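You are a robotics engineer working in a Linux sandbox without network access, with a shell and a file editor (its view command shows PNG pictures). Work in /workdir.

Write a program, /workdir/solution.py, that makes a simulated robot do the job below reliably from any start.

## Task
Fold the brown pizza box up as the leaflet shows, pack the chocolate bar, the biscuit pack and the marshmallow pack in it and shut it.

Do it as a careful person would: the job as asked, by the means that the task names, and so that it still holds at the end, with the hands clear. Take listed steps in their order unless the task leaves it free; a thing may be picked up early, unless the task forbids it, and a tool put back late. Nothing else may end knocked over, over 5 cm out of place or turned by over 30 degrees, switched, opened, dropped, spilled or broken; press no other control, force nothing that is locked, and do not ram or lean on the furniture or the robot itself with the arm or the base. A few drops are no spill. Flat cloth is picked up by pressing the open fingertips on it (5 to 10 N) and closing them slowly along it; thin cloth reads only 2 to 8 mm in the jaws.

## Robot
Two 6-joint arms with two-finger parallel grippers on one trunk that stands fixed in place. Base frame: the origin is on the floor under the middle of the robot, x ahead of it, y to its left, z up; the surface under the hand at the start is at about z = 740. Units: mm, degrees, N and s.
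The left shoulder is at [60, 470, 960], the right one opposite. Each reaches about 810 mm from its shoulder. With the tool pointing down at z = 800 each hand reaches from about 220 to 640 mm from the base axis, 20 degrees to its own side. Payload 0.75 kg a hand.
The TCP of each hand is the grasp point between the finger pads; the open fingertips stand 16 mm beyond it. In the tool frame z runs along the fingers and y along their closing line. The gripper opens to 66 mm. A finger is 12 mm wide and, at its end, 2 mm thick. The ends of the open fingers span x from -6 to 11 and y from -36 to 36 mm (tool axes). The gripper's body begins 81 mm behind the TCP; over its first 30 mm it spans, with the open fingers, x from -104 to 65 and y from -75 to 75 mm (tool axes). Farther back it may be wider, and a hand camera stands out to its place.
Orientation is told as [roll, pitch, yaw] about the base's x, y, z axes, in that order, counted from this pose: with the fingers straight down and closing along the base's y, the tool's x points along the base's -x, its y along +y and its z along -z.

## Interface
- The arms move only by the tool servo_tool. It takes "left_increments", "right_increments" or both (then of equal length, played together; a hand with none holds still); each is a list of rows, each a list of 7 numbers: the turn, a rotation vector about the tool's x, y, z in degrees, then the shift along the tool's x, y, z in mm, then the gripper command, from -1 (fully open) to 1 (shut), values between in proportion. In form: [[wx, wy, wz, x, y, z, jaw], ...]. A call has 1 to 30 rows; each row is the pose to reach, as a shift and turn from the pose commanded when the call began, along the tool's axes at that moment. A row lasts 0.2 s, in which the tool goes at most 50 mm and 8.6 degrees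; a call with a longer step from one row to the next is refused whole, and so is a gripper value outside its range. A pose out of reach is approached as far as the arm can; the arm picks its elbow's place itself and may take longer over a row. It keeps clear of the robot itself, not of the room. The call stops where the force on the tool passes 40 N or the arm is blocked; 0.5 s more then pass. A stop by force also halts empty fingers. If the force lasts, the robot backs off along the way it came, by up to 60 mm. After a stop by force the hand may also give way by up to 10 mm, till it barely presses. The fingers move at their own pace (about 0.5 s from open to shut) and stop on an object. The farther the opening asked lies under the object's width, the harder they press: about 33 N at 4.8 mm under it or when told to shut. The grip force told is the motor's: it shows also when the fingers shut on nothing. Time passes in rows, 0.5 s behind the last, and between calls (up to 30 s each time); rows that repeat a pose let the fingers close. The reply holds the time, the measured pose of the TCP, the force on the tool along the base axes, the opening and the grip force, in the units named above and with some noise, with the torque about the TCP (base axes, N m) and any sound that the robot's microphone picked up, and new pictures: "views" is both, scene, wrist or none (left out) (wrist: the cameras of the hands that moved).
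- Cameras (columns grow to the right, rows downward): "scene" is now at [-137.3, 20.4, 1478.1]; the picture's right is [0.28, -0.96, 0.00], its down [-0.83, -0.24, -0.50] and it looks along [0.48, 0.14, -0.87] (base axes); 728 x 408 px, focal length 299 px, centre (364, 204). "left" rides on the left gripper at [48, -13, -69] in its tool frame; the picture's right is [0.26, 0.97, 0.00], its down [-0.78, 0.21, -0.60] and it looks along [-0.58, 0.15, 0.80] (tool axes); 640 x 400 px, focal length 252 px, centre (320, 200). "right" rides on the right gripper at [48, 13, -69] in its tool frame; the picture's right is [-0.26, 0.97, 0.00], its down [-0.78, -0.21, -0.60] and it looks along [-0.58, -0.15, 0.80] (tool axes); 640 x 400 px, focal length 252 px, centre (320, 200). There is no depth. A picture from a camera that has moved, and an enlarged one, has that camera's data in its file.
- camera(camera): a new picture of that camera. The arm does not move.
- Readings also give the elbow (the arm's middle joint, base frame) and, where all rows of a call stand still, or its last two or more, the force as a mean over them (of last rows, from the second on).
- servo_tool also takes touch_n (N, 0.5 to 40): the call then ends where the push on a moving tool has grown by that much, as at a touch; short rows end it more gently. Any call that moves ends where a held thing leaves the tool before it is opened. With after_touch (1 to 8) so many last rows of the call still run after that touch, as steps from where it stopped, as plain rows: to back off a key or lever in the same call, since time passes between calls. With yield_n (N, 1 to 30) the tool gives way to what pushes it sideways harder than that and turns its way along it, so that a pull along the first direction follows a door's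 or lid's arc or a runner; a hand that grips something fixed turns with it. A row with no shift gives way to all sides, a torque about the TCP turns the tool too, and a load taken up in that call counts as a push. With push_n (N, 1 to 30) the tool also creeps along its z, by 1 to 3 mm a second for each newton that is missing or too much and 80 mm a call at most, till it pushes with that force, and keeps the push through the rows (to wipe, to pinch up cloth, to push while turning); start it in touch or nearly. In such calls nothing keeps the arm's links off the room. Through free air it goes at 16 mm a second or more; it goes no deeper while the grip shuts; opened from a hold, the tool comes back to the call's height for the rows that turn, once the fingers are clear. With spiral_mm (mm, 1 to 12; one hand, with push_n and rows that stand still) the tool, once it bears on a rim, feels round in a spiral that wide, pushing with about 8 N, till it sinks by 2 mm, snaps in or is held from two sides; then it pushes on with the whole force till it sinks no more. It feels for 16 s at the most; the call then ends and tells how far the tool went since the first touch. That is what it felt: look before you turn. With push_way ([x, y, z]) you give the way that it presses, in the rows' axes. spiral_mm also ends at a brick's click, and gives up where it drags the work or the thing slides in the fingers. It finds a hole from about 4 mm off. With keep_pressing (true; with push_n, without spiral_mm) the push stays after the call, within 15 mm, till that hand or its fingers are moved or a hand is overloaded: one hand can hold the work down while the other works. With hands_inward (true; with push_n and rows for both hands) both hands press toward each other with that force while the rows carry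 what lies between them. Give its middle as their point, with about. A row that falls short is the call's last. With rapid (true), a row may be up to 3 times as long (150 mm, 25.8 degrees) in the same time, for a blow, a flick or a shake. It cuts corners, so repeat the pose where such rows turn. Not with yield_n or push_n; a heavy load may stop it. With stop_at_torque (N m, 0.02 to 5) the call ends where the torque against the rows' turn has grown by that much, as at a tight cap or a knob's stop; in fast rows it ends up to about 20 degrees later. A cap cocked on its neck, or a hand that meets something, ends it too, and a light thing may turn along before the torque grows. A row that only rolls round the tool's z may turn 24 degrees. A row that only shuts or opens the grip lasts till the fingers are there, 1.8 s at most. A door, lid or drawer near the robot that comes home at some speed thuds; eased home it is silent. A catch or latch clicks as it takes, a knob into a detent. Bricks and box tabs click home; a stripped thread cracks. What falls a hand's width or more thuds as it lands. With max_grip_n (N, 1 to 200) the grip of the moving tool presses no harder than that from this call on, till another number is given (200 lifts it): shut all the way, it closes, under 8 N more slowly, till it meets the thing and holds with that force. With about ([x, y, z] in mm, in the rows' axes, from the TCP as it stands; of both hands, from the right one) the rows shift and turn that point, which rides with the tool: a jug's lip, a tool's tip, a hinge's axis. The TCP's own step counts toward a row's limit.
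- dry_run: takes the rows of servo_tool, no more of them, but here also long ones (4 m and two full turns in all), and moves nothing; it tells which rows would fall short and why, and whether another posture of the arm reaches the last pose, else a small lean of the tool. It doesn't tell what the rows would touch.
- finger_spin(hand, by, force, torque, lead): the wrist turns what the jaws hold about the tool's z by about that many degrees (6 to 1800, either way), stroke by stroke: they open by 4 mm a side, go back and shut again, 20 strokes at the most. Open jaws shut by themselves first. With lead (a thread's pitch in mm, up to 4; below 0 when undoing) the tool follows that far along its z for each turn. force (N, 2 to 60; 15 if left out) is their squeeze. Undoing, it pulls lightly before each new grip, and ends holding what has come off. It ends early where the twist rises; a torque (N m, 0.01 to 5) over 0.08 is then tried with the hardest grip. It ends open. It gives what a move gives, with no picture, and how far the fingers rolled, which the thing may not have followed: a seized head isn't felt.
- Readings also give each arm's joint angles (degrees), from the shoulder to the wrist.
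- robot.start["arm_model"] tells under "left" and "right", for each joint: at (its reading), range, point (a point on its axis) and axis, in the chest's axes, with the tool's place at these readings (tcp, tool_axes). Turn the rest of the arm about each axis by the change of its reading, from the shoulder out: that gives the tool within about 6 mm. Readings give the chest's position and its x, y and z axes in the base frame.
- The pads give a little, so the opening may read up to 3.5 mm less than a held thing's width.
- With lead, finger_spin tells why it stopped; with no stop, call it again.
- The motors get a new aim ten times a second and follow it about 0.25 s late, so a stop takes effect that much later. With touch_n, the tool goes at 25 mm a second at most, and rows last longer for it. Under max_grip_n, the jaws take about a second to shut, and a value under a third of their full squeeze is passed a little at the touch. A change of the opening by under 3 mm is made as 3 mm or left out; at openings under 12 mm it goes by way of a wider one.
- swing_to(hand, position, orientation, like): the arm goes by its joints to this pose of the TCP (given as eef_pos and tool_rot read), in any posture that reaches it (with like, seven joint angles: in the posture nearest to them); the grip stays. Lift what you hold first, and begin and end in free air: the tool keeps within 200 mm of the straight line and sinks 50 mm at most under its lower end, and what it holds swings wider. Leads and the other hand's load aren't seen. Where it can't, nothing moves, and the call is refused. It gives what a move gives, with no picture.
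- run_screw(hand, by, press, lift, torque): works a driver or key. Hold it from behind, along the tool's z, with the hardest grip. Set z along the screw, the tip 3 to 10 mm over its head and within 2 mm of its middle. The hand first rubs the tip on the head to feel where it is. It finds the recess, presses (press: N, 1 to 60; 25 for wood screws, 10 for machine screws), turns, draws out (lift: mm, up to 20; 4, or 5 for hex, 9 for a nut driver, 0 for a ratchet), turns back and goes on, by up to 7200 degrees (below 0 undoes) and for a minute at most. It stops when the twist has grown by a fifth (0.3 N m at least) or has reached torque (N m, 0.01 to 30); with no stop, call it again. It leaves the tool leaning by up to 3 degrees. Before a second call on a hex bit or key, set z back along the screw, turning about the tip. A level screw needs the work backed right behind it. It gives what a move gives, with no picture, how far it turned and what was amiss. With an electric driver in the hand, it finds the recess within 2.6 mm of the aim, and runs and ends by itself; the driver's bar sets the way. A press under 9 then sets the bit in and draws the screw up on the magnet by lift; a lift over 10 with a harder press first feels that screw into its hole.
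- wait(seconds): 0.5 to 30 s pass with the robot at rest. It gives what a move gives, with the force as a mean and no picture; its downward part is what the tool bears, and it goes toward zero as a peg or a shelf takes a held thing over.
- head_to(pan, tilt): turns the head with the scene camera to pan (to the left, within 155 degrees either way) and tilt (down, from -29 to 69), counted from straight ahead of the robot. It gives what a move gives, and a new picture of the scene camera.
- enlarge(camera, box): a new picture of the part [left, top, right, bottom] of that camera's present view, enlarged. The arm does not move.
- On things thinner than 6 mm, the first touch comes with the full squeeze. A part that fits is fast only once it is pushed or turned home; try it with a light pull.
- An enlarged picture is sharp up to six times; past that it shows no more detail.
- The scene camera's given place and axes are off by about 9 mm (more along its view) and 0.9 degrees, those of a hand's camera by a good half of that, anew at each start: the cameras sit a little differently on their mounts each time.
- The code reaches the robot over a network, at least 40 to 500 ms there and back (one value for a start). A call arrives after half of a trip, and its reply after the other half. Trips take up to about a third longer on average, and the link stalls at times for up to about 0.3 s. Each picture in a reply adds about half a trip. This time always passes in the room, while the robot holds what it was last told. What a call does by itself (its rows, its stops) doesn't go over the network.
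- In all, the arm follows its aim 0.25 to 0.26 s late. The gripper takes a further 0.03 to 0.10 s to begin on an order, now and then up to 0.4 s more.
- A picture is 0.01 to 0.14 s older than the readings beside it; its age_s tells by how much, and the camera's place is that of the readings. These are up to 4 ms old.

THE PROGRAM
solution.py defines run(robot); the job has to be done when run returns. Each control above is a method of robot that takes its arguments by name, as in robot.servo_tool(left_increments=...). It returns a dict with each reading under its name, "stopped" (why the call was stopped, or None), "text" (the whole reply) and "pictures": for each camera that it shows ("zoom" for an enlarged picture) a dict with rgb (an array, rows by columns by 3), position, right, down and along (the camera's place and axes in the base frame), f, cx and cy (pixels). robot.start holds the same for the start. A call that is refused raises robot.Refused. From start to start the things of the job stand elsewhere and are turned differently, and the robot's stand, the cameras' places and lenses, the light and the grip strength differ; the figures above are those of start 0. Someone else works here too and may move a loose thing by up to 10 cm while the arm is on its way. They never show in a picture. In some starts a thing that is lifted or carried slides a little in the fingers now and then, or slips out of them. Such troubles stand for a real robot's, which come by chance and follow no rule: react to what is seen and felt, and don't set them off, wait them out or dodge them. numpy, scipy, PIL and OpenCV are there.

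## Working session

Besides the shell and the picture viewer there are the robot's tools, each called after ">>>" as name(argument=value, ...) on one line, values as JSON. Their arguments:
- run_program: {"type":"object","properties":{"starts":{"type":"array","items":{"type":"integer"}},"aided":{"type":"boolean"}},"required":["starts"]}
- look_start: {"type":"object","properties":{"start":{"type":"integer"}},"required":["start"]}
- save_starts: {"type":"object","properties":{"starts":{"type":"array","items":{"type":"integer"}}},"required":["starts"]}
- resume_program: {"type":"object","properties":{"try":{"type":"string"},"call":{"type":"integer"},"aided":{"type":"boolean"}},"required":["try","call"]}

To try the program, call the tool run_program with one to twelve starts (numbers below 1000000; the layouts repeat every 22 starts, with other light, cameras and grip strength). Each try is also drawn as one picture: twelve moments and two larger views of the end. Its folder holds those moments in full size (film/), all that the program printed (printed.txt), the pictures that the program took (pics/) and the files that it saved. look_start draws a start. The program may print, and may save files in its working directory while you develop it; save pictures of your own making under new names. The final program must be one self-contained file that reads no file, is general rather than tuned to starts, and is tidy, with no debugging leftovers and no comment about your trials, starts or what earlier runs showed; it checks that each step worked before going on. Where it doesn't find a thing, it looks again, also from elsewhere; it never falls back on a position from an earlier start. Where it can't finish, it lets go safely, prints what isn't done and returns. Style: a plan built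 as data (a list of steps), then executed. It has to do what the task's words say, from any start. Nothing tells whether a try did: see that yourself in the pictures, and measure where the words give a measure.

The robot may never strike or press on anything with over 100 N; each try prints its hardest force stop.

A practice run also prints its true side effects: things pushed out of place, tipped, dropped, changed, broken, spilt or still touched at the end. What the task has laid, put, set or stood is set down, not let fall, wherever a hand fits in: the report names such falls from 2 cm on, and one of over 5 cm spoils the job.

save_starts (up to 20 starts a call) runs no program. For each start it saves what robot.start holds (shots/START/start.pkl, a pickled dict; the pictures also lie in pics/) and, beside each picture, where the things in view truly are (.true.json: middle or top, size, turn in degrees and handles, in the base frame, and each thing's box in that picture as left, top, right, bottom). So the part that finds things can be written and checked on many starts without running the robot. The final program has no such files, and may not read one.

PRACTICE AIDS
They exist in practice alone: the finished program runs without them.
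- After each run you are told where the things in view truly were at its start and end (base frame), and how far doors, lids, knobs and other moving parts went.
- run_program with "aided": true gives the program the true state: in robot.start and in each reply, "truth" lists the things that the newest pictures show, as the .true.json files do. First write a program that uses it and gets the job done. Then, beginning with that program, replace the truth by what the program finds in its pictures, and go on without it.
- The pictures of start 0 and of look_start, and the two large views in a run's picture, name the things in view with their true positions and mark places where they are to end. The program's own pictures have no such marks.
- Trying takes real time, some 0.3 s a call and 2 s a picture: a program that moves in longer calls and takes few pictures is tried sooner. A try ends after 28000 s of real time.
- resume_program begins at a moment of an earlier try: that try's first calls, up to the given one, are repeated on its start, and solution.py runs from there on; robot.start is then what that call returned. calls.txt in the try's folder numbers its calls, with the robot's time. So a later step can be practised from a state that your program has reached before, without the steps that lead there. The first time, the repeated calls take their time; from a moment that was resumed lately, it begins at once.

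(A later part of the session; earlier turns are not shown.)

```bash
cd /workdir; sed -n 1,430p src/f_job.py
```

```text
# ---------------------------------------------------------------------------------------- the handwork

HOME = {'left': np.array([300., 380, 1000]), 'right': np.array([300., -400, 1050])}
OTHER = {'left': 'right', 'right': 'left'}
REST = np.zeros(3)
MOST_ROLL = 40.                                         # how far a pinching tool rolls from upright
STATION = np.array([422., -50, 181])                    # where both arms reach all of the box: x, y, yaw
HEAD = (0, 55), (18, 52), (-15, 60)                     # pan and tilt from which the head looks, in turn
GRASP = 11.                                             # how deep a panel is pinched


def strain(hand, p, R):
    """How awkward a pose is for an arm: under 1 where it is well within reach."""
    q = joints_of(hand, p, R)
    reach = np.linalg.norm(p - HAND * R[:, 2] - SHOULDER[hand])
    body = GRIPPER[hand] @ R.T + p
    plate = np.minimum(PLATE[0] - body[:, 0], PLATE[1] - body[:, 2]).max()
    return max((reach - 520) / 65, (q[1] + 40) / 27, (abs(q[3]) - 90) / 60, (abs(q[5]) - 110) / 45, (abs(q[4] - 70) - 25) / 28,
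               1.5 + plate / 20, 1.5 + (TABLE - body[:, 2].min()) / 20)


def kept(angle):
    """The angle that a crease springs back to from a fold."""
    return max(0., .62 * (angle - 15))


def apart(points, hand, goal):
    """How far some points keep from the body of a gripper."""
    points = (points - goal.p) @ goal.R
    return min(np.maximum(part[0] - points, points - part[-1]).max(1).min() for part in BLOCKS[hand])


def body(hand, goal):
    return SKIN[hand] @ goal.R.T + goal.p


def low_corner(R):
    """The place on a fingertip's edge that comes down first, along the tool's x."""
    return 2.5 - 8.5 * np.clip(8 * R[2, 0], -1, 1)


def standoff(R, finger, normal, depth):
    """How far the low corner of a pad is from an upright panel that this finger touches, reaching so deep."""
    corners = np.array([[x + flare * h - low_corner(R), finger * thick * (2 + .4 * h), -h]
                        for x, flare in ((-6, -.3), (11, .3)) for thick in (0, 1) for h in (0, -depth / R[2, 2])])
    return -(corners @ R.T @ normal).min()


class Crease:
    """A level crease in the box frame: a point of it, the way its flat panel lies, and the panel's length."""

    def __init__(self, name, point, out, length):
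        self.name, self.point, self.out, self.length = name, np.array([*point, CARD / 2]), out, length
        self.axis = np.cross(out, Z)

    def turned(self, angle):
        return turn(self.axis * angle)

    def spot(self, angle, radius, outside=0.):
        """A point that turns with the panel, that far from the crease and that far off its middle plane."""
        return self.point + self.turned(angle) @ (radius * self.out - outside * Z)


class Job:
    def __init__(self, robot):
        self.eye = Eye()
        self.arms = Arms(robot, self.eye)
        self.overview = self.view = None

    # ----- poses in the box frame

    def at(self, point, R, finger=0., width=None, push=None, free=False):
        """The goal that puts a fingertip at a point; finger is its place along the closing line."""
        origin, B = self.eye.box()
        return Goal(origin + B @ (point - R @ [low_corner(R), finger, TIP_Z]), B @ R, width,
                    None if push is None else B @ push, free)

    def home(self, hand):
        toward = unit((HOME[hand] - SHOULDER[hand]) * [1, 1, 0])
        return Goal(HOME[hand], frame(-Z, np.cross(Z, toward)), None, REST, free=True)

    def lifted(self, hand, height):
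        goal = self.arms.goal[hand]
        return Goal(goal.p + Z * max(0, TABLE + height - goal.p[2]), push=REST)

    def relaxed(self, hand, opening):
        """The goal at which a hand stops pressing and opens by so much, without moving."""
        return Goal(*self.arms.pose(hand), min(OPEN, self.arms.width(hand) + opening), REST)

    # ----- looking

    def take_in(self, camera, picture, search=None, **options):
        """Fits the estimate to a picture; gives the share of the box's outline that matches."""
        if DEV.fake: return 1  # DEV
        DEV.keep(self, camera, picture, dict(options, search=search))  # DEV
        self.view = View(camera, picture, self.arms.reply)
        if search:
            self.eye.search(self.view, *search)
        share = self.eye.update(self.view, **options)
        DEV.draw(self)  # DEV
        return share

    def turn_head(self, pan, tilt):
        reply = self.arms.call('head_to', pan=pan, tilt=tilt)
        self.overview = View('scene', reply['pictures']['scene'], reply)

    def zoom(self, points):
        """An enlarged picture from the head of the part of the room around these points."""
        view = self.overview
        uv = view.project(self.eye.camera(view), points)
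        half = min(.49, ((np.ptp(uv, axis=0) / 2 + 10) / view.size).max()) * view.size
        middle = np.clip((uv.min(0) + uv.max(0)) / 2, half, view.size - half)
        return self.arms.call('enlarge', camera='scene', box=[int(v) for v in np.r_[middle - half, middle + half]])['pictures']['zoom']

    def look_from_head(self, names, shift):
        picture = self.zoom(np.vstack(self.eye.box_hulls()))
        return self.take_in('scene', picture, names and (names, shift), reaches=(24, 14, 8, 4, 3))

    def seek_box(self, turns, names, before, share=0.):
        """Seeks the box all over the table, if need be with the head turned otherwise, for a better fit than it has."""
        best = share, self.eye.state()
        for pan, tilt in HEAD:
            self.eye.restore(before)
            self.turn_head(pan, tilt)
            self.eye.find_box(self.overview, turns)
            share = self.look_from_head([*self.eye.limp, *names], 12)
            DEV.state(self, 'sought')  # DEV
            if share > best[0]:
                best = share, self.eye.state()
            if best[0] > .45:
                return self.eye.restore(best[1])
        self.eye.restore(before)
        raise Failed('the box is not to be seen')

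    def recheck(self, *names):
        """Follows the box, and the creases named, in a picture from the head; gives how far it has moved."""
        before, pose = self.eye.state(), self.eye.x[Eye.BOX]
        self.eye.loosen(6, 1.5)
        share = self.look_from_head(names, 24)
        if share < .6:
            self.seek_box(np.arange(-45, 46, 3), names, before, share)
        return np.linalg.norm((self.eye.x[Eye.BOX] - pose) * [1, 1, 3])

    def glance(self, hand):
        """Follows the box in a picture from the head, and in the one that the last move brought from this hand."""
        picture = self.arms.reply['pictures'][hand]
        if self.recheck() > 25:
            raise Failed('the box has moved')
        before = self.eye.state()
        if self.take_in(hand, picture, reaches=(8, 4, 3)) < .45:
            DEV.log('poor hand fit', round(self.eye.share, 2))  # DEV
            self.eye.restore(before)

    def gauge(self, name, low=40, high=130):
        """The angle of a standing panel, by its cut edge in the last picture; where that does not show, the estimate."""
        if DEV.fake: return self.eye.angle(name)  # DEV
        angle = self.eye.flutes(self.view, name, np.arange(low, high, 1.))
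        DEV.log('gauge', name, angle and round(angle, 1), round(self.eye.ripple.max(), 2), round(self.eye.angle(name), 1), DEV.true(name))  # DEV
        if angle is not None:
            self.eye.expect(name, angle, 3)
        return self.eye.angle(name)

    # ----- getting ready

    def survey(self):
        """Finds the flat blank."""
        self.arms.move({hand: [self.lifted(hand, 260), self.home(hand), Goal(width=OPEN)] for hand in HANDS})
        if DEV.fake: return self.turn_head(0, 55), self.eye.forget(Eye.BOX, DEV.fake, [1, 1, 1])  # DEV
        self.eye.x[Eye.BOX] = STATION
        self.seek_box(np.arange(-180, 180, 3), [], self.eye.state())

    def calibrate(self):
        """Each hand looks at the flat blank in several postures, which tells where it truly is."""
        (origin, B), before, shares = self.eye.box(), self.eye.state(), {hand: [] for hand in HANDS}
        for veer, lean, roll, height in ((0, 30, 0, 130), (40, 35, -30, 110), (-40, 35, 30, 110), (0, 25, 70, 90), (0, 25, -70, 90)):
            paths = {}
            for hand, spot in (('left', -130 * Y), ('right', 190 * Y)):
                spot = np.maximum(origin + B @ spot, [STATION[0], -np.inf, 0])
                toward = turn(Z * veer) @ unit((spot - SHOULDER[hand]) * [1, 1, 0])
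                R = turn(np.cross(toward, Z) * lean) @ frame(-Z, np.cross(Z, toward)) @ turn(Z * roll)
                sight = R @ [-.3, 0, 1]
                paths[hand] = [Goal(spot + sight * height / sight[2] * [.5, .5, 1], R, OPEN, free=True), Goal()]
            pictures = self.arms.move(paths, views='wrist')['pictures']
            for hand in HANDS:
                reaches = (14, 8, 4, 3) if shares[hand] else (36, 24, 14, 8, 4, 3)
                shares[hand].append(self.take_in(hand, pictures[hand], reaches=reaches))
        self.clear(*HANDS, height=200)
        DEV.log(*[(np.int32(100 * np.array(shares[hand])), self.eye.x[Eye.ERROR[hand]]) for hand in HANDS])  # DEV
        if min(np.sort(shares[hand])[1] for hand in HANDS) < .5 or self.recheck() > 5:
            self.eye.restore(before)
            raise Failed("the hands' pictures do not agree with the head's")

    # ----- holding and pinching

    def tool(self, lean, toward, closing):
        """Tool axes (box frame): fingers leaning from straight down toward a level direction."""
        return frame(turn(np.cross(toward, Z) * lean) @ -Z, closing)

    def cost(self, hand, goals):
        """Under 1 if all these goals are within reach and clear of everything."""
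        return max(max(strain(hand, goal.p, goal.R), 1.5 - self.room(hand, goal) / 16, .5) for goal in goals)

    def room(self, hand, goal):
        """How far the body of the gripper keeps from the card and from the other gripper."""
        (origin, B), other = self.eye.box(), self.arms.goal[OTHER[hand]]
        card = place(panel_frames(self.eye.x[Eye.ANGLES]), EDGE_PANEL, EDGE_POINT) @ B.T + origin
        return min(apart(card, hand, goal), apart(body(OTHER[hand], other), hand, goal) - 15,
                   apart(body(hand, goal), OTHER[hand], other) - 15)

    def go_over(self, hand, goal, height=150, check=False, **options):
        """Brings a hand through free air to a goal and trims it there; with check, sees that the box is still in place."""
        last = self.arms.goal[hand]
        if np.linalg.norm((goal.p - last.p)[:2]) < 15 and np.linalg.norm(turn_of(goal.R @ last.R.T)) < 10:
            height = 0
        above = Goal(goal.p + Z * max(0, TABLE + height - goal.p[2]), goal.R, goal.width, REST, free=True)
        routes = [[self.lifted(hand, height), Goal(above.p + back * unit(HOME[hand] - above.p), goal.R, goal.width, REST, free=True), above]
                  for back in (0, 80, 160)]
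        route = max(routes, key=lambda route: min(8, *[self.room(hand, row) for row in self.arms.rows(hand, route, 30, 12)[1:]]))
        self.arms.move({hand: route + [goal, Goal()]}, **options)
        self.arms.trim(hand)
        if check and self.recheck() > 25:
            raise Failed('the box has moved')

    def bear_down(self, hand, goal, force, start=2):
        """Sets a hand down and makes it press with that force."""
        near = [Goal(goal.p + start * Z, goal.R, goal.width, REST)] if start else []
        self.arms.move({hand: near + [Goal(goal.p, goal.R, goal.width, -force * Z), Goal(), Goal()]}, speed=6)
        self.press(hand, force)

    def press(self, hand, force):
        for _ in range(4):
            lack = force - self.arms.force(hand)[2]
            if abs(lack) < 2.5 or DEV.fake: break  # DEV
            if abs(lack) < 2.5:
                break
            self.arms.move({hand: [Goal(push=self.arms.goal[hand].push - np.clip(1.3 * lack, -8, 9) * Z), Goal(), Goal()]})

    def hold(self, hand, point, toward, force=20., later=lambda goal: goal):
        """Presses the box on the table with both open fingertips; later tells where a goal is yet to be taken."""
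        tools = [self.tool(lean, toward, s * np.cross(Z, toward)) for lean in (15, 22, 30, 38, 45) for s in (1, -1)]
        R = min(tools, key=lambda R: self.cost(hand, [self.at(point, R), later(self.at(point, R))])
                + (GRIPPER[hand] @ R.T @ toward).max() / 100 + (1 + R[2, 2]))
        self.go_over(hand, self.at(point + 15 * Z, R, width=OPEN), check=True)
        self.bear_down(hand, self.at(point, R), force)
        DEV.hand(self, hand, f'hold {R[:, 2] * 10}')  # DEV

    def clear(self, *hands, height=170):
        self.arms.move({hand: [Goal(push=REST), self.lifted(hand, height), self.home(hand), Goal()] for hand in hands})
        for hand in hands:
            self.arms.trim(hand)

    def withdraw(self):
        """Lets go of whatever is held or pressed, and takes both hands clear."""
        arms = self.arms
        for hand in HANDS:
            arms.take_over(hand, min(OPEN, arms.width(hand)))
            p, R = arms.pose(hand)
            if p[2] < TABLE + 220:
                arms.attempt({hand: [Goal(), self.relaxed(hand, 16), Goal(), Goal(), Goal(p - 30 * R[:, 2] + 40 * Z)]}, speed=14)
        arms.attempt({hand: [self.lifted(hand, 200), self.home(hand), Goal(width=OPEN)] for hand in HANDS})
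        for hand in HANDS:
            arms.trim(hand)

    def drag(self, slack):
        """Slides the box to the station, unless it is that near, with the fingertips pressed on its floor and its flat lid."""
        arms, spots = self.arms, {'left': (np.array([0, 5 if self.eye.angle('right front ear') > 45 else -80, CARD]), Y)}
        if self.eye.angle('back') < 15:
            spots['right'] = np.array([-25, 215, CARD]), -Y
        for _ in range(5):
            if (abs(self.off_station()) < slack).all():
                return

            def along(goal, u=1., push=None):
                origin, way = self.eye.box()[0], -self.off_station() * u * [1, 1, len(spots) - 1]
                T = turn(Z * way[2])
                return Goal(origin + [*way[:2], 0] + T @ (goal.p - origin), T @ goal.R, None, push)
            for hand, (point, toward) in spots.items():
                self.hold(hand, point, toward, 11, along)
            ends = {hand: along(Goal(*arms.pose(hand))).p for hand in spots}
            ways = {hand: ends[hand] - arms.pose(hand)[0] for hand in spots}
            steps = np.linspace(0, 1, 4 + int(max(map(np.linalg.norm, ways.values())) / 6))[1:]
            paths = {hand: [along(arms.goal[hand], u, arms.goal[hand].push + 3 * way / max(8, np.linalg.norm(way))) for u in steps]
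                     for hand, way in ways.items()}
            for _ in range(3):
                moving = arms.attempt({hand: path + [Goal(), Goal()] for hand, path in paths.items()})
                lags = {hand: (ends[hand] - arms.pose(hand)[0]) * [1, 1, 0] for hand in spots}
                DEV.log('dragged', -self.off_station(), *lags.values(), *[np.int32(arms.force(hand)) for hand in spots])  # DEV
                if not moving or max(map(np.linalg.norm, lags.values())) < 4:
                    break
                paths = {hand: [Goal(arms.goal[hand].p + lag)] for hand, lag in lags.items()}
            arms.move({hand: [self.relaxed(hand, 0), Goal(), self.lifted(hand, 70)] for hand in spots})
            self.eye.forget(Eye.BOX, self.eye.x[Eye.BOX] - self.off_station() * [1, 1, len(spots) - 1], [3, 3, 2])
            self.clear(*spots)
            self.recheck()
            DEV.state(self, 'dragged')  # DEV
        raise Failed('the box could not be brought within reach')

    def off_station(self):
        off = self.eye.x[Eye.BOX] - STATION
        return np.r_[off[:2], wrap(off[2])]

    def outer(self, crease, base, point, roll, width, command=None, push=None):
        """The goal that puts the finger on the outer side of a crease at a point, the tool rolled about it."""
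        return self.at(point, crease.turned(roll) @ base, np.sign(base[:, 1] @ crease.out) * width / 2, command, push)

    def inner(self, crease, base, point, roll, width, command=None, push=None):
        return self.outer(crease, base, point, roll, -width, command, push)

    def seat(self, hand, crease, base, pin):
        """Sets the open fingers down astride a flat panel, the inner one pinning the card and the outer one
        just clear of the table; gives the roll at which that is so."""
        arms, roll, idle = self.arms, -3.3, self.arms.torque(hand)
        self.bear_down(hand, self.inner(crease, base, pin, roll, OPEN), 20)
        while roll < 2:
            B = self.eye.box()[1]
            closing = B.T @ arms.pose(hand)[1][:, 1]
            drop = -OPEN * closing[2] * np.sign(closing @ crease.out)
            if drop < 2.6 and (idle - arms.torque(hand)) @ B @ crease.axis > .02 * max(8, arms.force(hand)[2]):
                break
            roll += max(.5, drop - 3)
            arms.move({hand: [self.inner(crease, base, pin, roll, OPEN), Goal()]})
        self.press(hand, 21)
        return roll

    def pry(self, hand, crease, base, inset):
        """Bends a flat panel up with one hand: one fingertip pins the card, the other lifts the panel's edge.

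        Strokes follow one another till one ends with the edge still in the jaws. Gives the angle that stays.
        """
        arms, angles = self.arms, np.arange(0., 100)
        pin = crease.point - inset * crease.out + CARD / 2 * Z
        edge = (crease.length - 1.5j) * np.exp(1j * np.radians(angles)) + inset - 1.5j

        def in_jaws(roll):
            """For each angle of the panel: the opening at its edge, and how far up the finger that lies."""
            local = edge * np.exp(-1j * np.radians(roll))
            return local.real, local.imag

        def goal(roll, width, command=None, push=None):
            return self.inner(crease, base, pin, roll, width, command, push)

        self.go_over(hand, self.inner(crease, base, pin + 25 * Z, 0, OPEN, OPEN), views='wrist')
        for grip in (11, 12, 13, 11, 14, 12, 15, 10, 13, 16):
            self.glance(hand)
            DEV.state(self, 'glanced')  # DEV
            roll = self.seat(hand, crease, base, pin)
            width, height = [v[0] for v in in_jaws(roll)]
            DEV.hand(self, hand, f'seat {roll:.1f} {arms.goal[hand].push[2]:.0f}', crease.name)  # DEV
            arms.move({hand: [goal(roll, width - 2, width - 12), Goal(), Goal(), Goal()]}, max_grip_n=grip)
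            DEV.hand(self, hand, f'closed {width:.1f}', crease.name)  # DEV
            path, push = [], arms.goal[hand].push[2]
            while roll < 37:
                roll += 1.1 if roll < 20 else 2.2
                widths, heights = in_jaws(roll)
                angle = angles[abs(heights - height).argmin()]
                width = np.interp(angle, angles, widths)
                path.append(goal(roll, width - 2, width - 20, push * np.interp(roll, (3, 30), (1, .7)) * Z))
            held = arms.attempt({hand: path + [Goal()]}) and arms.grip(hand) > 2 and arms.width(hand) > width - 14
            held = held or DEV.fake  # DEV
            DEV.hand(self, hand, f'rolled {angle} {width:.1f}', crease.name)  # DEV
            self.eye.expect(crease.name, kept(angle) if held else 2, 6)
            arms.move({hand: [self.relaxed(hand, 4), Goal(), self.inner(crease, base, pin + 25 * Z, roll, arms.width(hand) + 4),
                              self.inner(crease, base, pin + 25 * Z, roll - 8, OPEN, OPEN), self.inner(crease, base, pin + 25 * Z, 0, OPEN), Goal()]},
                      spin=5, views='wrist')
            arms.trim(hand)
            if held:
                self.glance(hand)
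                DEV.state(self, 'pried')  # DEV
                return kept(angle)
        raise Failed(f'the {crease.name} could not be lifted')

    def pinch(self, hand, crease, base, rest):
        """Closes the jaws on a panel that stands open at an angle, rising with its edge; tells whether they hold it."""
        first, path = crease.length * np.sin(np.radians(rest)) - min(5, rest / 5), []
        for angle in np.linspace(rest, 90, 12):
            overlap = np.interp(angle, (55, 88), (first, GRASP))
            width = overlap / np.tan(np.radians(angle)) + CARD / np.sin(np.radians(angle))
            tip = crease.spot(angle, crease.length, CARD / 2) - overlap * Z
            path.append(self.outer(crease, base, tip, 0, width, width - 3 if width > 9 else 0, REST))
        self.arms.move({hand: [Goal(path[0].p, path[0].R), Goal()] + path + [Goal(), Goal()]}, speed=8, max_grip_n=200)
        DEV.hand(self, hand, 'pinched', crease.name)  # DEV
        return self.holds_card(hand)

    def holds_card(self, hand):
        return .8 < self.arms.width(hand) < 9

    def take(self, hand, crease, base, inset=9.5):
        """Gets the edge of a panel between the fingers, upright; one that lies flat is first bent up."""
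        rest = min(90, self.eye.angle(crease.name))
        for _ in range(4):
            if rest < 25:
                rest = self.pry(hand, crease, base, inset)
            else:
                self.go_over(hand, self.at(crease.spot(rest, crease.length) + 25 * Z, base, width=OPEN), views='wrist')
                self.glance(hand)
            if self.pinch(hand, crease, base, rest):
                return
            self.arms.move({hand: [self.relaxed(hand, 20), Goal(), self.lifted(hand, 100)]})
            self.eye.expect(crease.name, min(rest, 10), 10)
            self.recheck(crease.name)
            rest = min(90, self.eye.angle(crease.name))
        raise Failed(f'the {crease.name} is not between the fingers')

    def bend(self, hand, crease, base, start, end, **options):
        """Turns a pinched panel about its crease; far over, the tool stops rolling and the panel tilts in the jaws."""
        path = []
        for angle in np.linspace(start, end, int(abs(end - start) / 5) + 2):
            roll = min(angle - 90, MOST_ROLL)
            tilt = np.radians(angle - 90 - roll)
            width = GRASP * np.sin(tilt) + CARD * np.cos(tilt)
            push = np.interp(angle, (90, 130, 160), (5, 9, 24) if end > start else (3, 4, 8))
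            path.append(self.outer(crease, base, crease.spot(angle, crease.length - GRASP, CARD / 2), roll, width, push=-push * Z))
        self.arms.move({hand: path + [Goal(), Goal()]}, **options)
        DEV.look(self, hand)  # DEV
        DEV.hand(self, hand, f'bent {end}', crease.name)  # DEV

    def press_fold(self, hand, crease, base, fold):
        """Presses a panel that lies far over until the height of the outer fingertip shows that angle, and holds it."""
        arms, finger = self.arms, np.sign(base[:, 1] @ crease.out)
        for _ in range(6):
            (p, R), B = arms.pose(hand), self.eye.box()[1]
            tip = p + R @ [low_corner(B.T @ R), finger * arms.width(hand) / 2, TIP_Z]
            excess = tip[2] - TABLE - crease.spot(fold, crease.length - GRASP, CARD / 2)[2]
            DEV.look(self, hand)  # DEV
            DEV.hand(self, hand, f'excess {excess:.1f}', crease.name)  # DEV
            if excess < .7 or arms.force(hand)[2] > 30:
                break
            arms.move({hand: [Goal(push=arms.goal[hand].push - min(5, 1.5 * excess + 1) * Z), Goal(), Goal()]})
        arms.move({hand: [Goal(push=.88 * arms.goal[hand].push)] + [Goal()] * 26})
```

```bash
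cd /workdir; sed -n 431,815p src/f_job.py; cat src/g_plan.py
```

```text
    def choose_base(self, hand, crease, poses):
        """The lean of the tool along a crease that is best for some poses: (point, roll about the crease)."""
        along = np.cross(Z, crease.out)
        tools = [self.tool(lean, along, s * crease.out) for lean in range(-45, 46, 5) for s in (1, -1)]
        return min(tools, key=lambda R: .3 * (1 + R[2, 2]) + self.cost(
            hand, [self.at(point, crease.turned(roll) @ R) for point, roll in poses]))

    def stand(self, hand, crease, fold, rest, ears=()):
        """Lifts a flat panel, and folds it so far past upright that it stays upright."""
        base = self.choose_base(hand, crease, [(crease.spot(roll, 25), roll) for roll in (0, 20, 29, 38)]
                                + [(crease.spot(fold, 35), MOST_ROLL), (crease.spot(0, 25) + 130 * Z, 0)])
        DEV.log('base', base[:, 2], base[:, 0])  # DEV
        self.take(hand, crease, base)
        self.bend(hand, crease, base, 90, 130)
        self.bend(hand, crease, base, 130, fold, max_grip_n=9)
        self.press_fold(hand, crease, base, fold)
        DEV.look(self, hand)  # DEV
        DEV.hand(self, hand, 'held', crease.name)  # DEV
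        self.bend(hand, crease, base, fold, 125)
        self.bend(hand, crease, base, 125, rest, max_grip_n=200)
        self.arms.move({hand: [Goal(push=REST), Goal(width=30), Goal(width=OPEN), Goal(), self.lifted(hand, 110)]})
        self.eye.expect(crease.name, min(rest, 97), 3)
        for name in ears:                               # the flat walls have bent them outward
            self.eye.expect(name, -43, 6)
        self.clear(hand)
        self.recheck()
        if not -7 < self.gauge(crease.name) - min(rest, 97) < 12:
            raise Failed(f'the {crease.name} does not stay upright')

    def stand_side(self, side):
        sign = SIDES[side]
        self.stand('right', Crease(side + ' side', (91.5 * sign, 46 - 11 * sign), sign * X, 51.5), 162, 92,
                   (side + ' front ear', side + ' back ear'))

    def steady(self, hand, crease, toward, angle, depth=24., force=10.):
        """Pinches an upright panel and holds it at an angle, pressing it on the table; gives the goal for any angle."""
        point = crease.spot(angle, crease.length - depth)
        tools = [crease.turned(angle - 90) @ self.tool(lean, toward, s * crease.out) for lean in (22, 30, 38, 45) for s in (1, -1)]
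        R = min(tools, key=lambda R: self.cost(hand, [self.at(point, R)]) + (GRIPPER[hand] @ R.T @ toward).max() / 100 + 1 + R[2, 2])
        self.go_over(hand, self.at(point + (depth + 20) * Z, R, width=OPEN), height=120, views='wrist')
        self.glance(hand)
        self.arms.move({hand: [self.at(point, R, width=30), Goal(), Goal(width=16), Goal(width=0), Goal(), Goal(), Goal(push=-force * Z), Goal()]},
                       speed=12, max_grip_n=200)
        DEV.hand(self, hand, 'steady', crease.name)  # DEV
        if not self.holds_card(hand):
            raise Failed(f'the {crease.name} is not between the fingers')
        self.eye.expect(crease.name, angle, 2)
        return lambda other: self.at(crease.spot(other, crease.length - depth), crease.turned(other - angle) @ R)

    def let_go(self, hand, height=110):
        self.arms.move({hand: [self.relaxed(hand, 0), Goal(width=26), Goal(), Goal(self.arms.pose(hand)[0] + 45 * Z), self.lifted(hand, height)]})

    def fold_ear(self, side, end):
        """One hand holds a side wall leaning out a little, so that its ear swings clear of the floor. A finger of
        the other sweeps the ear round, and the jaws squeeze it toward the wall."""
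        hand, sign = 'right' if end > 0 else 'left', SIDES[side]
        name, wall = f'{side} {"back" if end > 0 else "front"} ear', Crease(side + ' side', (91.5 * sign, -28 * end), sign * X, 51.5)
        self.gauge(name, -75, 115)
        held = self.steady(OTHER[hand], wall, end * Y, 86)

        def sweeping(R, angle, lift=0.):
            outer, E = np.sign(sign * R[0, 1]), turn(Z * sign * end * angle)
            normal = sign * E @ X
            point = [93.5 * sign, 93.2 * end, 32 + lift] + 40 * end * E @ Y + (CARD / 2 + standoff(R, -outer, normal, 19)) * normal
            width = np.clip(95.5 - sign * point[0] + np.interp(angle, (124, 142), (12, 0)), 14, OPEN)
            return self.at(point, R, -outer * width / 2, width)
        first, last = self.eye.angle(name) - 18, 154
        tools = [self.tool(lean, -end * Y, s * X) for lean in (15, 20, 25, 30, 35, 40) for s in (1, -1)]
        R = min(tools, key=lambda R: 1 + R[2, 2] + self.cost(hand, [sweeping(R, angle) for angle in (first, 40, 100, last)]))
        above = sweeping(R, 0, 45)
        self.go_over(hand, Goal(above.p, above.R, OPEN), height=110, views='wrist')
        self.glance(hand)
        first = self.eye.angle(name) - 18
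        self.arms.move({hand: [sweeping(R, first, 40), sweeping(R, first), Goal()]})
        self.arms.move({hand: [sweeping(R, angle) for angle in np.linspace(first, 124, 20)] + [Goal()]}, speed=9)
        DEV.look(self, hand)  # DEV
        DEV.hand(self, hand, 'half', name, side + ' side')  # DEV
        self.arms.move({hand: [sweeping(R, angle) for angle in np.linspace(130, last, 5)] + [Goal()] * 10}, speed=6)
        DEV.look(self, hand)  # DEV
        DEV.hand(self, hand, 'full', name, side + ' side')  # DEV
        self.arms.move({hand: [sweeping(R, angle) for angle in np.linspace(146, 66, 9)] + [sweeping(R, 66, 70)]}, speed=10)
        self.arms.move({OTHER[hand]: [held(91.5), Goal()]})
        self.let_go(OTHER[hand])
        DEV.look(self, hand)  # DEV
        DEV.hand(self, hand, 'left', name, side + ' side')  # DEV
        self.eye.expect(name, 87, 6)
        self.eye.expect(wall.name, 91, 2)
        self.clear(*HANDS)
        self.recheck()
        self.gauge(wall.name)
        if not 62 < self.gauge(name, -75, 115) < 100:
            raise Failed(f'the {name} does not stay folded')

    def raise_front(self):
        """Lifts the front wall upright by the edge of the inner wall that hangs on it."""
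        hand, crease = 'left', Crease('inner', (0, -154.2), -Y, 48.1)
        self.hold('right', np.array([0, 125, CARD]), -Y)
        base = self.choose_base(hand, crease, [(crease.spot(0, 25), 0), (crease.spot(38, 25), 38), (np.array([0, -80, 90]), 15)])
        self.take(hand, crease, base, inset=11)
        radius = crease.length - GRASP

        def carried(front, over):
            point = on_panel('inner', (0, -154.2 - radius, CARD / 2), {'front': front, 'inner': over})
            return self.at(point, crease.turned(min(15, front + over - 90)) @ base, push=-2 * Z)
        self.arms.move({hand: [carried(*pose) for pose in np.linspace((0, 90), (55, 50), 8)]
                        + [carried(*pose) for pose in np.linspace((55, 50), (92, 25), 8)] + [Goal()] * 14}, views='wrist')
        DEV.hand(self, hand, 'up', 'front', 'rim', 'inner', 'right front ear', 'right side')  # DEV
        self.arms.move({hand: [carried(*pose) for pose in np.linspace((92, 25), (58, 32), 6)]
                        + [Goal(push=REST), Goal(width=30), Goal(width=48), Goal(), self.lifted(hand, 150)]}, views='wrist')
        DEV.hand(self, hand, 'left', 'front', 'rim', 'inner', 'right front ear', 'right side')  # DEV
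        for name, angle in (('front', 50), ('rim', 0), ('inner', 32)):
            self.eye.expect(name, angle, 8)

    def roll_inner(self):
        """One fingertip takes the inner wall over and down while the other backs the front wall."""
        hand, crease, base = 'left', Crease('inner', (0, -96.6), -Y, 51.3), self.tool(13, -X, -Y)

        def pushing(front, over, outside=0., squeeze=0.):
            rim = np.interp(over, (60, 130, 180), (0, 10, 60))
            point = on_panel('inner', (-55, -193, -outside), {'front': front, 'rim': rim, 'inner': over - rim})
            lean = min(35, .8 * (180 - over))
            width = 52 if over < 90 else min(52, (point[1] + 98.1 + np.interp(over, (90, 130), (4, 0))) / np.cos(np.radians(lean)))
            return self.inner(crease, base, point, -lean, width, max(0, width - squeeze), -np.interp(over, (60, 120, 150, 175), (0, 8, 6, 3)) * Z)
        front, over = self.eye.angle('front'), self.eye.angle('rim') + self.eye.angle('inner')
        self.go_over(hand, pushing(front, over, 22), height=150)
        names = 'front', 'rim', 'inner', 'right front ear', 'right side', 'left front ear', 'left side'  # DEV
        path = np.r_[np.linspace((front, over), (90, 45), 8), np.linspace((90, 45), (90, 130), 12)]
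        self.arms.move({hand: [pushing(*pose) for pose in path] + [Goal()]}, speed=8)
        DEV.hand(self, hand, 'over', *names)  # DEV
        self.arms.move({hand: [pushing(90, over, 0, np.interp(over, (130, 165, 180), (0, 4, 10))) for over in np.linspace(130, 180, 14)] + [Goal(), Goal(), Goal()]}, speed=6, views='wrist')
        DEV.hand(self, hand, 'shut', *names)  # DEV
        self.lock_tabs()

    def lock_tabs(self):
        """Presses on the rim and eases the squeeze on the walls, till the tabs are heard to click."""
        arms, top, R = self.arms, np.array([65, -91.5, 56.]), self.tool(38, -X, X)
        self.go_over('right', self.at(top + 20 * Z, R, width=0), height=110)
        self.bear_down('right', self.at(top, R), 20)
        for force in (25, 29, 32, 34):
            self.press('right', force)
            arms.move({'left': [Goal(width=0)] + [Goal()] * 4 + [Goal(width=12.5)] + [Goal()] * 5})
            DEV.hand(self, 'right', 'top', 'front', 'rim', 'inner')  # DEV
            if 'click' in arms.reply['text']:
                break
        arms.move({'right': [self.relaxed('right', 0), self.lifted('right', 110)]})
        arms.move({'left': [self.relaxed('left', 0), Goal(width=OPEN), Goal(), Goal(), self.lifted('left', 110)]})
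        self.clear(*HANDS)
        for name in ('front', 'rim', 'inner', 'right side', 'left side', 'right front ear', 'left front ear'):
            self.eye.expect(name, 90, 1)
        self.recheck('front')
        if self.eye.angle('front') < 80:
            raise Failed('the tabs have not locked')
        self.eye.expect('front', 90, 1)

    def raise_back(self):
        """Lifts the lid by its flap and draws it taut, which stands the back wall up; then lays it out again."""
        arms, hand, crease = self.arms, 'right', Crease('flap', (0, 331), Y, 41.7)
        self.hold('left', np.array([0, 25, CARD]), Y, 24)
        base = self.choose_base(hand, crease, [(crease.spot(0, 25), 0), (crease.spot(38, 25), 38), (crease.spot(55, 30), -35),
                                               (np.array([0, 40, 260]), 0)])
        self.take(hand, crease, base)

        def carried(back, lid, flap, pull):
            point = on_panel('flap', (0, 331 + crease.length - GRASP, CARD / 2), dict(back=back, lid=lid, flap=flap))
            return self.at(point, crease.turned(back + lid + flap - 90) @ base, push=pull * crease.turned(back + lid) @ Y)

        def arc(*poses):
            return [carried(*pose) for a, b in zip(poses, poses[1:]) for pose in np.linspace(a, b, 7)[1:]]
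        upright, flat = (91, 14, -10, 11), (0, 0, 55, 9)
        arms.move({hand: arc((0, 0, 60, 0), (40, 6, 40, 5), upright) + [Goal()] * 3}, speed=22)
        DEV.look(self, hand); DEV.hand(self, hand, 'up', 'back', 'lid', 'flap')  # DEV
        arms.move({hand: arc(upright, (45, 0, 35, 2), flat)}, speed=22)
        arms.move({hand: [Goal(push=arms.goal[hand].push - 5 * Z)] + [Goal()] * 29})
        DEV.look(self, hand); DEV.hand(self, hand, 'down', 'back', 'lid', 'flap'); DEV.hand(self, 'left')  # DEV
        self.crease_flap(hand, crease, base)

    def crease_flap(self, hand, crease, base):
        """Folds the pinched flap a little past upright; it keeps the spring that will hold the lid shut."""
        self.bend(hand, crease, base, 60, 102)
        self.bend(hand, crease, base, 102, 72)
        self.arms.move({hand: [self.relaxed(hand, 0), Goal(width=40), Goal(), Goal(), self.lifted(hand, 110)]})
        self.clear(*HANDS)
        self.eye.expect('back', 4, 5)
        self.eye.expect('lid', -3, 5)
        self.eye.expect('flap', 56, 8)
        self.eye.limp = {'back', 'lid'}
        self.recheck('flap')

    def stand_wing(self, side):
        self.stand('right', Crease(side + ' wing', (87.3 * SIDES[side], 272), SIDES[side] * X, 43.2), 166, 104)

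    def lift_lid(self):
        """Takes the lid up by a wing till the back wall stands, and lets it sink to where it stays."""
        arms, hand, wing = self.arms, 'right', 99.
        self.hold('left', np.array([-25, 0, CARD]), Y, 20)

        def carried(base, back, lid, off=0.):
            point = on_panel('right wing', (115 + off, 245, CARD / 2), {'back': back, 'lid': lid, 'right wing': wing})
            return self.at(point, turn(X * (back + lid)) @ turn(Y * (90 - wing)) @ base)
        arc = np.linspace((0, 0), (87, 4), 14)
        base = min((self.tool(lean, -Y, s * X) for lean in (42, 46, 50) for s in (1, -1)),
                   key=lambda base: self.cost(hand, [carried(base, *pose) for pose in arc[[0, 6, 13]]]))
        DEV.log('base', base[:, 2], base[:, 0], [round(self.cost(hand, [carried(base, *pose)]), 1) for pose in arc[[0, 6, 13]]])  # DEV
        DEV.log([np.int32(joints_of(hand, g.p, g.R)).tolist() for g in [carried(base, *pose) for pose in arc[::3]]])  # DEV
        above = carried(base, 0, 0, 45)
        self.go_over(hand, Goal(above.p, above.R, OPEN), height=120, views='wrist')
        self.glance(hand)
        rest = self.eye.angle('back'), self.eye.angle('lid')
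        arms.move({hand: [carried(base, *rest, 45), Goal(width=36), carried(base, *rest), Goal(width=16), Goal(width=0)] + [Goal()] * 4},
                  speed=12, max_grip_n=14)
        DEV.hand(self, hand, 'wing', 'right wing', 'back', 'lid')  # DEV
        if not self.holds_card(hand):
            raise Failed('the wing is not between the fingers')
        arms.move({hand: [carried(base, *pose) for pose in arc[1:]] + [Goal()] * 14}, speed=22)
        DEV.look(self, hand); DEV.hand(self, hand, 'up', 'right wing', 'back', 'lid')  # DEV
        arms.move({hand: [carried(base, *pose) for pose in arc[:4:-1]] + [Goal(), Goal(width=30), Goal(), Goal(), carried(base, *arc[5], 50)]}, speed=22)
        DEV.hand(self, hand, 'left', 'right wing', 'back', 'lid')  # DEV
        self.clear(*HANDS, height=230)
        self.eye.expect('back', 30, 12)
        self.eye.expect('lid', 0, 6)
        self.recheck('back', 'lid')

    # ----- the packs

    def find_pack(self, name):
        if DEV.fake: return DEV.pack(name)  # DEV
        view = View('scene', self.arms.call('camera', camera='scene')['pictures']['scene'], self.arms.reply)
        pose, fit = self.eye.fit_pack(view, name, self.eye.seek_pack(view, name))
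        DEV.log('pack', name, pose, round(fit, 2), DEV.pack(name))  # DEV
        if fit < .45:
            raise Failed(f'the {name} is not to be seen')
        return pose

    def on_pack(self, pose, grasp, height, width=None):
        """The goal that has the fingertips at a height on both sides of a pack's middle."""
        lean, flip, side = grasp
        way = turn(Z * (pose[2] + flip)) @ X
        R = self.tool(lean, way, side * np.cross(Z, way))
        return Goal(np.r_[pose[:2], TABLE + height] - R @ [low_corner(R), 0, TIP_Z], R, width, REST)

    def slot(self, x, grasp):
        """The pose of a pack that lies in the box at this X."""
        origin, B = self.eye.box()
        return np.r_[(origin + B @ [x, 2, 0])[:2], self.eye.x[Eye.BOX][2] + 90 - grasp[1]]

    def in_box(self, x, grasp, height):
        return self.on_pack(self.slot(x, grasp), grasp, height + CARD)

    def carry(self, start, end, grasp, height=105):
        """Goals that take a pack level from above one pose to above another, turning the way that is easier."""
        ends = [np.r_[end[:2], start[2] + (end[2] - start[2]) % 360 - back] for back in (0, 360)]
        return min(([self.on_pack(pose, grasp, height) for pose in np.linspace(start, end, 10)] for end in ends),
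                   key=lambda goals: max(strain('left', goal.p, goal.R) for goal in goals))

    def pack(self, name, down, final):
        """Takes a pack from the table, lowers it into the box at one X and slides it along to another."""
        arms, hand, (_, wide, tall) = self.arms, 'left', PACKS[name][0]
        low, pose = tall - 13, self.find_pack(name)

        def cost(grasp):
            goals = [self.on_pack(pose, grasp, low), *self.carry(pose, self.slot(down, grasp), grasp), self.in_box(final, grasp, low)]
            return max(self.cost(hand, goals), 2 + (TABLE - body(hand, goals[0])[:, 2].min()) / 30) + grasp[0] / 150
        grasp = min(((lean, flip, side) for lean in range(0, 46, 5) for flip in (0, 180) for side in (1, -1)), key=cost)
        DEV.log('grasp', grasp, round(cost(grasp), 2))  # DEV
        self.go_over(hand, self.on_pack(pose, grasp, 60, OPEN), height=130, views='wrist')
        if not DEV.fake:  # DEV
            view = View(hand, arms.reply['pictures'][hand], arms.reply)  # DEV
            pose, fit = self.eye.fit_pack(view, name, pose); DEV.keep(self, hand, arms.reply['pictures'][hand], {})  # DEV
            DEV.log('near', pose, round(fit, 2))  # DEV
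        arms.move({hand: [self.on_pack(pose, grasp, 35, wide + 18), self.on_pack(pose, grasp, low), Goal()]}, speed=14)
        arms.trim(hand)
        arms.move({hand: [Goal(), Goal(width=0)] + [Goal()] * 8}, max_grip_n=5)
        DEV.hand(self, hand, 'gripped')  # DEV
        if DEV.fake: arms.reply['left_grip_width'] = wide  # DEV
        if abs(arms.width(hand) - wide) > 6:
            raise Failed(f'the {name} is not between the fingers')
        arms.move({hand: self.carry(pose, self.slot(down, grasp), grasp) + [Goal()]}, carrying=True, speed=22, views='wrist')
        arms.trim(hand)
        self.recheck()
        DEV.hand(self, hand, 'above')  # DEV
        arms.move({hand: [self.in_box(down, grasp, low + 55), self.in_box(down, grasp, low + 4), Goal(), self.in_box(final, grasp, low + 3),
                          self.in_box(final, grasp, low - 1.5), Goal(), Goal()]}, carrying=True, speed=10)
        DEV.look(self, hand); DEV.hand(self, hand, 'down')  # DEV
        arms.move({hand: [Goal(width=arms.width(hand) + 6), Goal(), Goal(), Goal(), self.lifted(hand, 90)]}, speed=14)
        self.clear(hand, height=130)
        self.recheck()
        DEV.log('packed', DEV.pack(name), DEV.things[name]['centre'], DEV.things[name].get('tilt'))  # DEV

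    # ----- the lid

    def swing_lid(self, end):
        """The right fingertips take the lid over from behind, and hold it at that angle."""
        arms, hand = self.arms, 'right'
        start, R = (self.eye.angle('back'), self.eye.angle('lid')), self.tool(45, Y, -Y)
        self.go_over('left', self.at(np.array([0, -115, 30]), R, width=0), height=110)
        arms.move({'left': [self.at(np.array([0, -100, 28]), R), Goal()]}, speed=6)

        def pushing(style, back, lid, radius=130., off=0.):
            (steep, side), L = style, turn(X * (back + lid))
            R = self.tool(np.interp(back + lid, (70, 150), (steep, 35)), -Y, side * X)
            corner = 8.5 * np.clip(8 * R[:, 0] @ L[:, 2], -1, 1)
            point = on_panel('lid', (0, 147.5 + radius + corner * np.sign(R[2, 0]), -off), dict(back=back, lid=lid))
            return self.at(point - R[:, 0] * (2.5 + corner - low_corner(R)), R, width=OPEN)
        style = min(((steep, side) for steep in (50, 56, 62) for side in (1, -1)), key=lambda style: self.cost(
            hand, [pushing(style, *start, 215, 16), pushing(style, *start, 130, 16), pushing(style, 88, 8), pushing(style, 90, end)]) - style[0] / 200)
        DEV.log('style', style, np.array(start))  # DEV
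        self.go_over(hand, pushing(style, *start, 215, 16), height=200)
        arms.move({hand: [pushing(style, *start, 130, 16)] + [pushing(style, *pose) for pose in np.linspace(start, (88, 8), 10)]
                   + [pushing(style, *pose) for pose in np.linspace((88, 8), (90, end), 12)] + [Goal(), Goal()]}, speed=14)
        DEV.hand(self, hand, 'over', 'back', 'lid', 'flap', 'right wing', 'left wing')  # DEV
        self.eye.expect('back', 89, 2)
        self.eye.expect('lid', end, 3)
        self.eye.expect('flap', self.eye.angle('flap'), 2)
        arms.move({'left': [self.at(np.array([0, -140, 55]), R), self.at(np.array([0, -140, 150]), R)]})
        self.recheck()
        DEV.state(self, 'swung')  # DEV

    def tip(self, hand, x, finger=0.):
        """Where a place on the fingertips' edge truly is, in the box frame."""
        (p, R), (origin, B) = self.arms.pose(hand), self.eye.box()
        return B.T @ (p + R @ [x, finger, TIP_Z] - origin)

    def back_up(self):
        """Stands the right fingertips against the top of the back wall; gives the place on them that touches it."""
        R = min((self.tool(38, -Y, side * X) for side in (1, -1)), key=lambda R: self.cost('right', [self.at(np.array([0, 125, 35]), R)]))
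        self.go_over('right', self.at(np.array([0, 135, 36]), R, width=OPEN), height=150)
        self.eye.expect('back', 86, 3)
        self.recheck()
        wall = on_panel('back', (0, 141, 0), {'back': self.eye.angle('back')})
        self.arms.move({'right': [self.at(wall - 17 * R[:, 0] * np.sign(R[2, 0]), R), Goal()]}, speed=6)
        return 5 - low_corner(R)

    def tuck_flap(self, fold=106.):
        """One left fingertip folds the flap in, the other takes the lid down; the right ones back the box."""
        arms, hand, radius, width = self.arms, 'left', 23., 33.
        rest, R = self.eye.angle('flap'), self.tool(45, Y, -Y)
        names = 'back', 'lid', 'flap', 'right wing', 'left wing'  # DEV

        def on_flap(lid, flap, off=0.):
            return on_panel('flap', (0, 331 + radius, -off), dict(back=90, lid=lid, flap=flap))

        def guiding(lid, flap, off=0., shift=0., down=0.):
            push = turn(X * (90 + lid + flap)) @ Z * max(0, flap - rest) * .16 - down * Z
            return self.at(on_flap(lid, flap, off) + shift * Y, R, width / 2, width, push)

        def guide(poses, shift, down=0., speed=6):
            goals = [guiding(*pose, 0, shift, down) for pose in poses]
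            arms.move({hand: goals + [Goal(), Goal()], 'right': [Goal(push=-goal.push * [1, 1, 0]) for goal in goals]}, speed=speed)
            DEV.look(self, hand); DEV.hand(self, hand, f'guided {shift:.1f}', *names); DEV.hand(self, 'right')  # DEV
            return self.tip(hand, 2.5, width / 2) - on_flap(*poses[-1]) - (self.tip('right', corner)[1] - 98.2) * Y
        start = np.array([self.eye.angle('lid'), rest])
        self.go_over(hand, guiding(*start, 20), height=160)
        DEV.look(self, hand); DEV.hand(self, hand, 'above', *names)  # DEV
        arms.move({hand: [guiding(*start), guiding(*start + [4, 10]), Goal()]}, speed=6)
        DEV.look(self, hand); DEV.hand(self, hand, 'taken', *names)  # DEV
        corner = self.back_up()
        DEV.hand(self, 'right', 'backed', *names); DEV.state(self)  # DEV
        shift = self.tip('right', corner)[1] - 98.2
        miss = guide(np.linspace(start + [4, 10], (71, fold), 10), shift, speed=8)
        for _ in range(3):
            DEV.log('miss', miss)  # DEV
            if miss[1] > -1:
                break
            shift -= miss[1]
            miss = guide([(71, fold)], shift)
        for lid in (75, 79, 82):
            miss = guide([(lid, fold - 1)], shift, 2)
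            DEV.log('miss', miss)  # DEV
        top = self.tip(hand, 2.5, -width / 2)
        path = [self.at(top, self.tool(lean, Y, -Y), -w / 2, w, -2 * Z) for lean, w in ((38, 33), (31, 33), (25, 37), (22, 44), (22, 51), (22, 58))]
        arms.move({hand: path + [Goal()], 'right': [Goal(push=REST)]}, spin=4)
        DEV.look(self, hand); DEV.hand(self, hand, 'rolled', *names)  # DEV
        self.bear_down(hand, self.at(np.r_[top[:2], 52], self.tool(22, Y, -Y), -29), 7, start=6)
        arms.move({hand: [Goal()] * 25})
        DEV.look(self, hand); DEV.hand(self, hand, 'pressed', *names)  # DEV
        arms.move({hand: [self.relaxed(hand, 0), self.lifted(hand, 130)]}, speed=8)
        DEV.look(self, hand); DEV.hand(self, hand, 'off', *names)  # DEV
        arms.move({'right': [Goal(arms.goal['right'].p + self.eye.box()[1] @ Y * 20)]})
        self.clear(*HANDS)
        self.eye.expect('back', 90, 3)
        self.eye.expect('lid', 88, 6)
        self.eye.expect('flap', 90, 3)
        self.recheck('lid')
        DEV.state(self)  # DEV
        arms.call('wait', seconds=30); self.recheck('lid')  # DEV


# ------------------------------------------------------------------------------------------- the plan

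CLOSE, NEAR = (12, 25, 4), (35, 40, 12)                 # how near its station the box has to be: x, y, yaw
TRIES = 4
TRIES = 2  # DEV
# Each step: what it does, how near its station the box is brought first (None: left where it is), action, arguments.
PLAN = [
    ('find the blank', None, Job.survey, ()),
    ('find where the hands truly are', None, Job.calibrate, ()),
    ('stand the right side up', CLOSE, Job.stand_side, ('right',)),
    ('stand the left side up', CLOSE, Job.stand_side, ('left',)),
    ('fold the right front ear in', CLOSE, Job.fold_ear, ('right', -1)),
    ('fold the left front ear in', CLOSE, Job.fold_ear, ('left', -1)),
    ('fold the right back ear in', CLOSE, Job.fold_ear, ('right', 1)),
    ('fold the left back ear in', CLOSE, Job.fold_ear, ('left', 1)),
    ('raise the front wall', CLOSE, Job.raise_front, ()),
    ('roll the inner wall over and lock its tabs', None, Job.roll_inner, ()),
    ('crease the back wall and fold the flap', CLOSE, Job.raise_back, ()),
    ('fold the left wing', CLOSE, Job.stand_wing, ('left',)),
    ('fold the right wing', CLOSE, Job.stand_wing, ('right',)),
    ('raise the back wall', NEAR, Job.lift_lid, ()),
    ('pack the chocolate bar', NEAR, Job.pack, ('chocolate bar', -38, -38)),
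    ('pack the biscuit pack', None, Job.pack, ('biscuit pack', 22, -14)),
    ('pack the marshmallow pack', None, Job.pack, ('marshmallow pack', 43, 43)),
    ('swing the lid over', None, Job.swing_lid, (62,)),
    ('tuck the flap in and shut the lid', None, Job.tuck_flap, ())]


def perform(robot, job, words, slack, action, arguments):
    """Does a step; after a failure the hands withdraw, the box is looked at anew and the step begins again."""
    for attempt in range(TRIES):
        try:
            if attempt and job.overview:
                job.recheck(*job.eye.limp)
            if slack:
                job.drag(slack)
            action(job, *arguments)
            return True
        except (Failed, robot.Refused) as trouble:
            print(f'{words}: {trouble}')
            DEV.trouble(job)  # DEV
            job.withdraw()
    return False


def run(robot):
    job = Job(robot)
    for k, step in enumerate(PLAN):
        if not perform(robot, job, *step):
            print('Not done:', '; '.join(words for words, *_ in PLAN[k:]))
            return
    print('The box is folded, packed and shut.')
```

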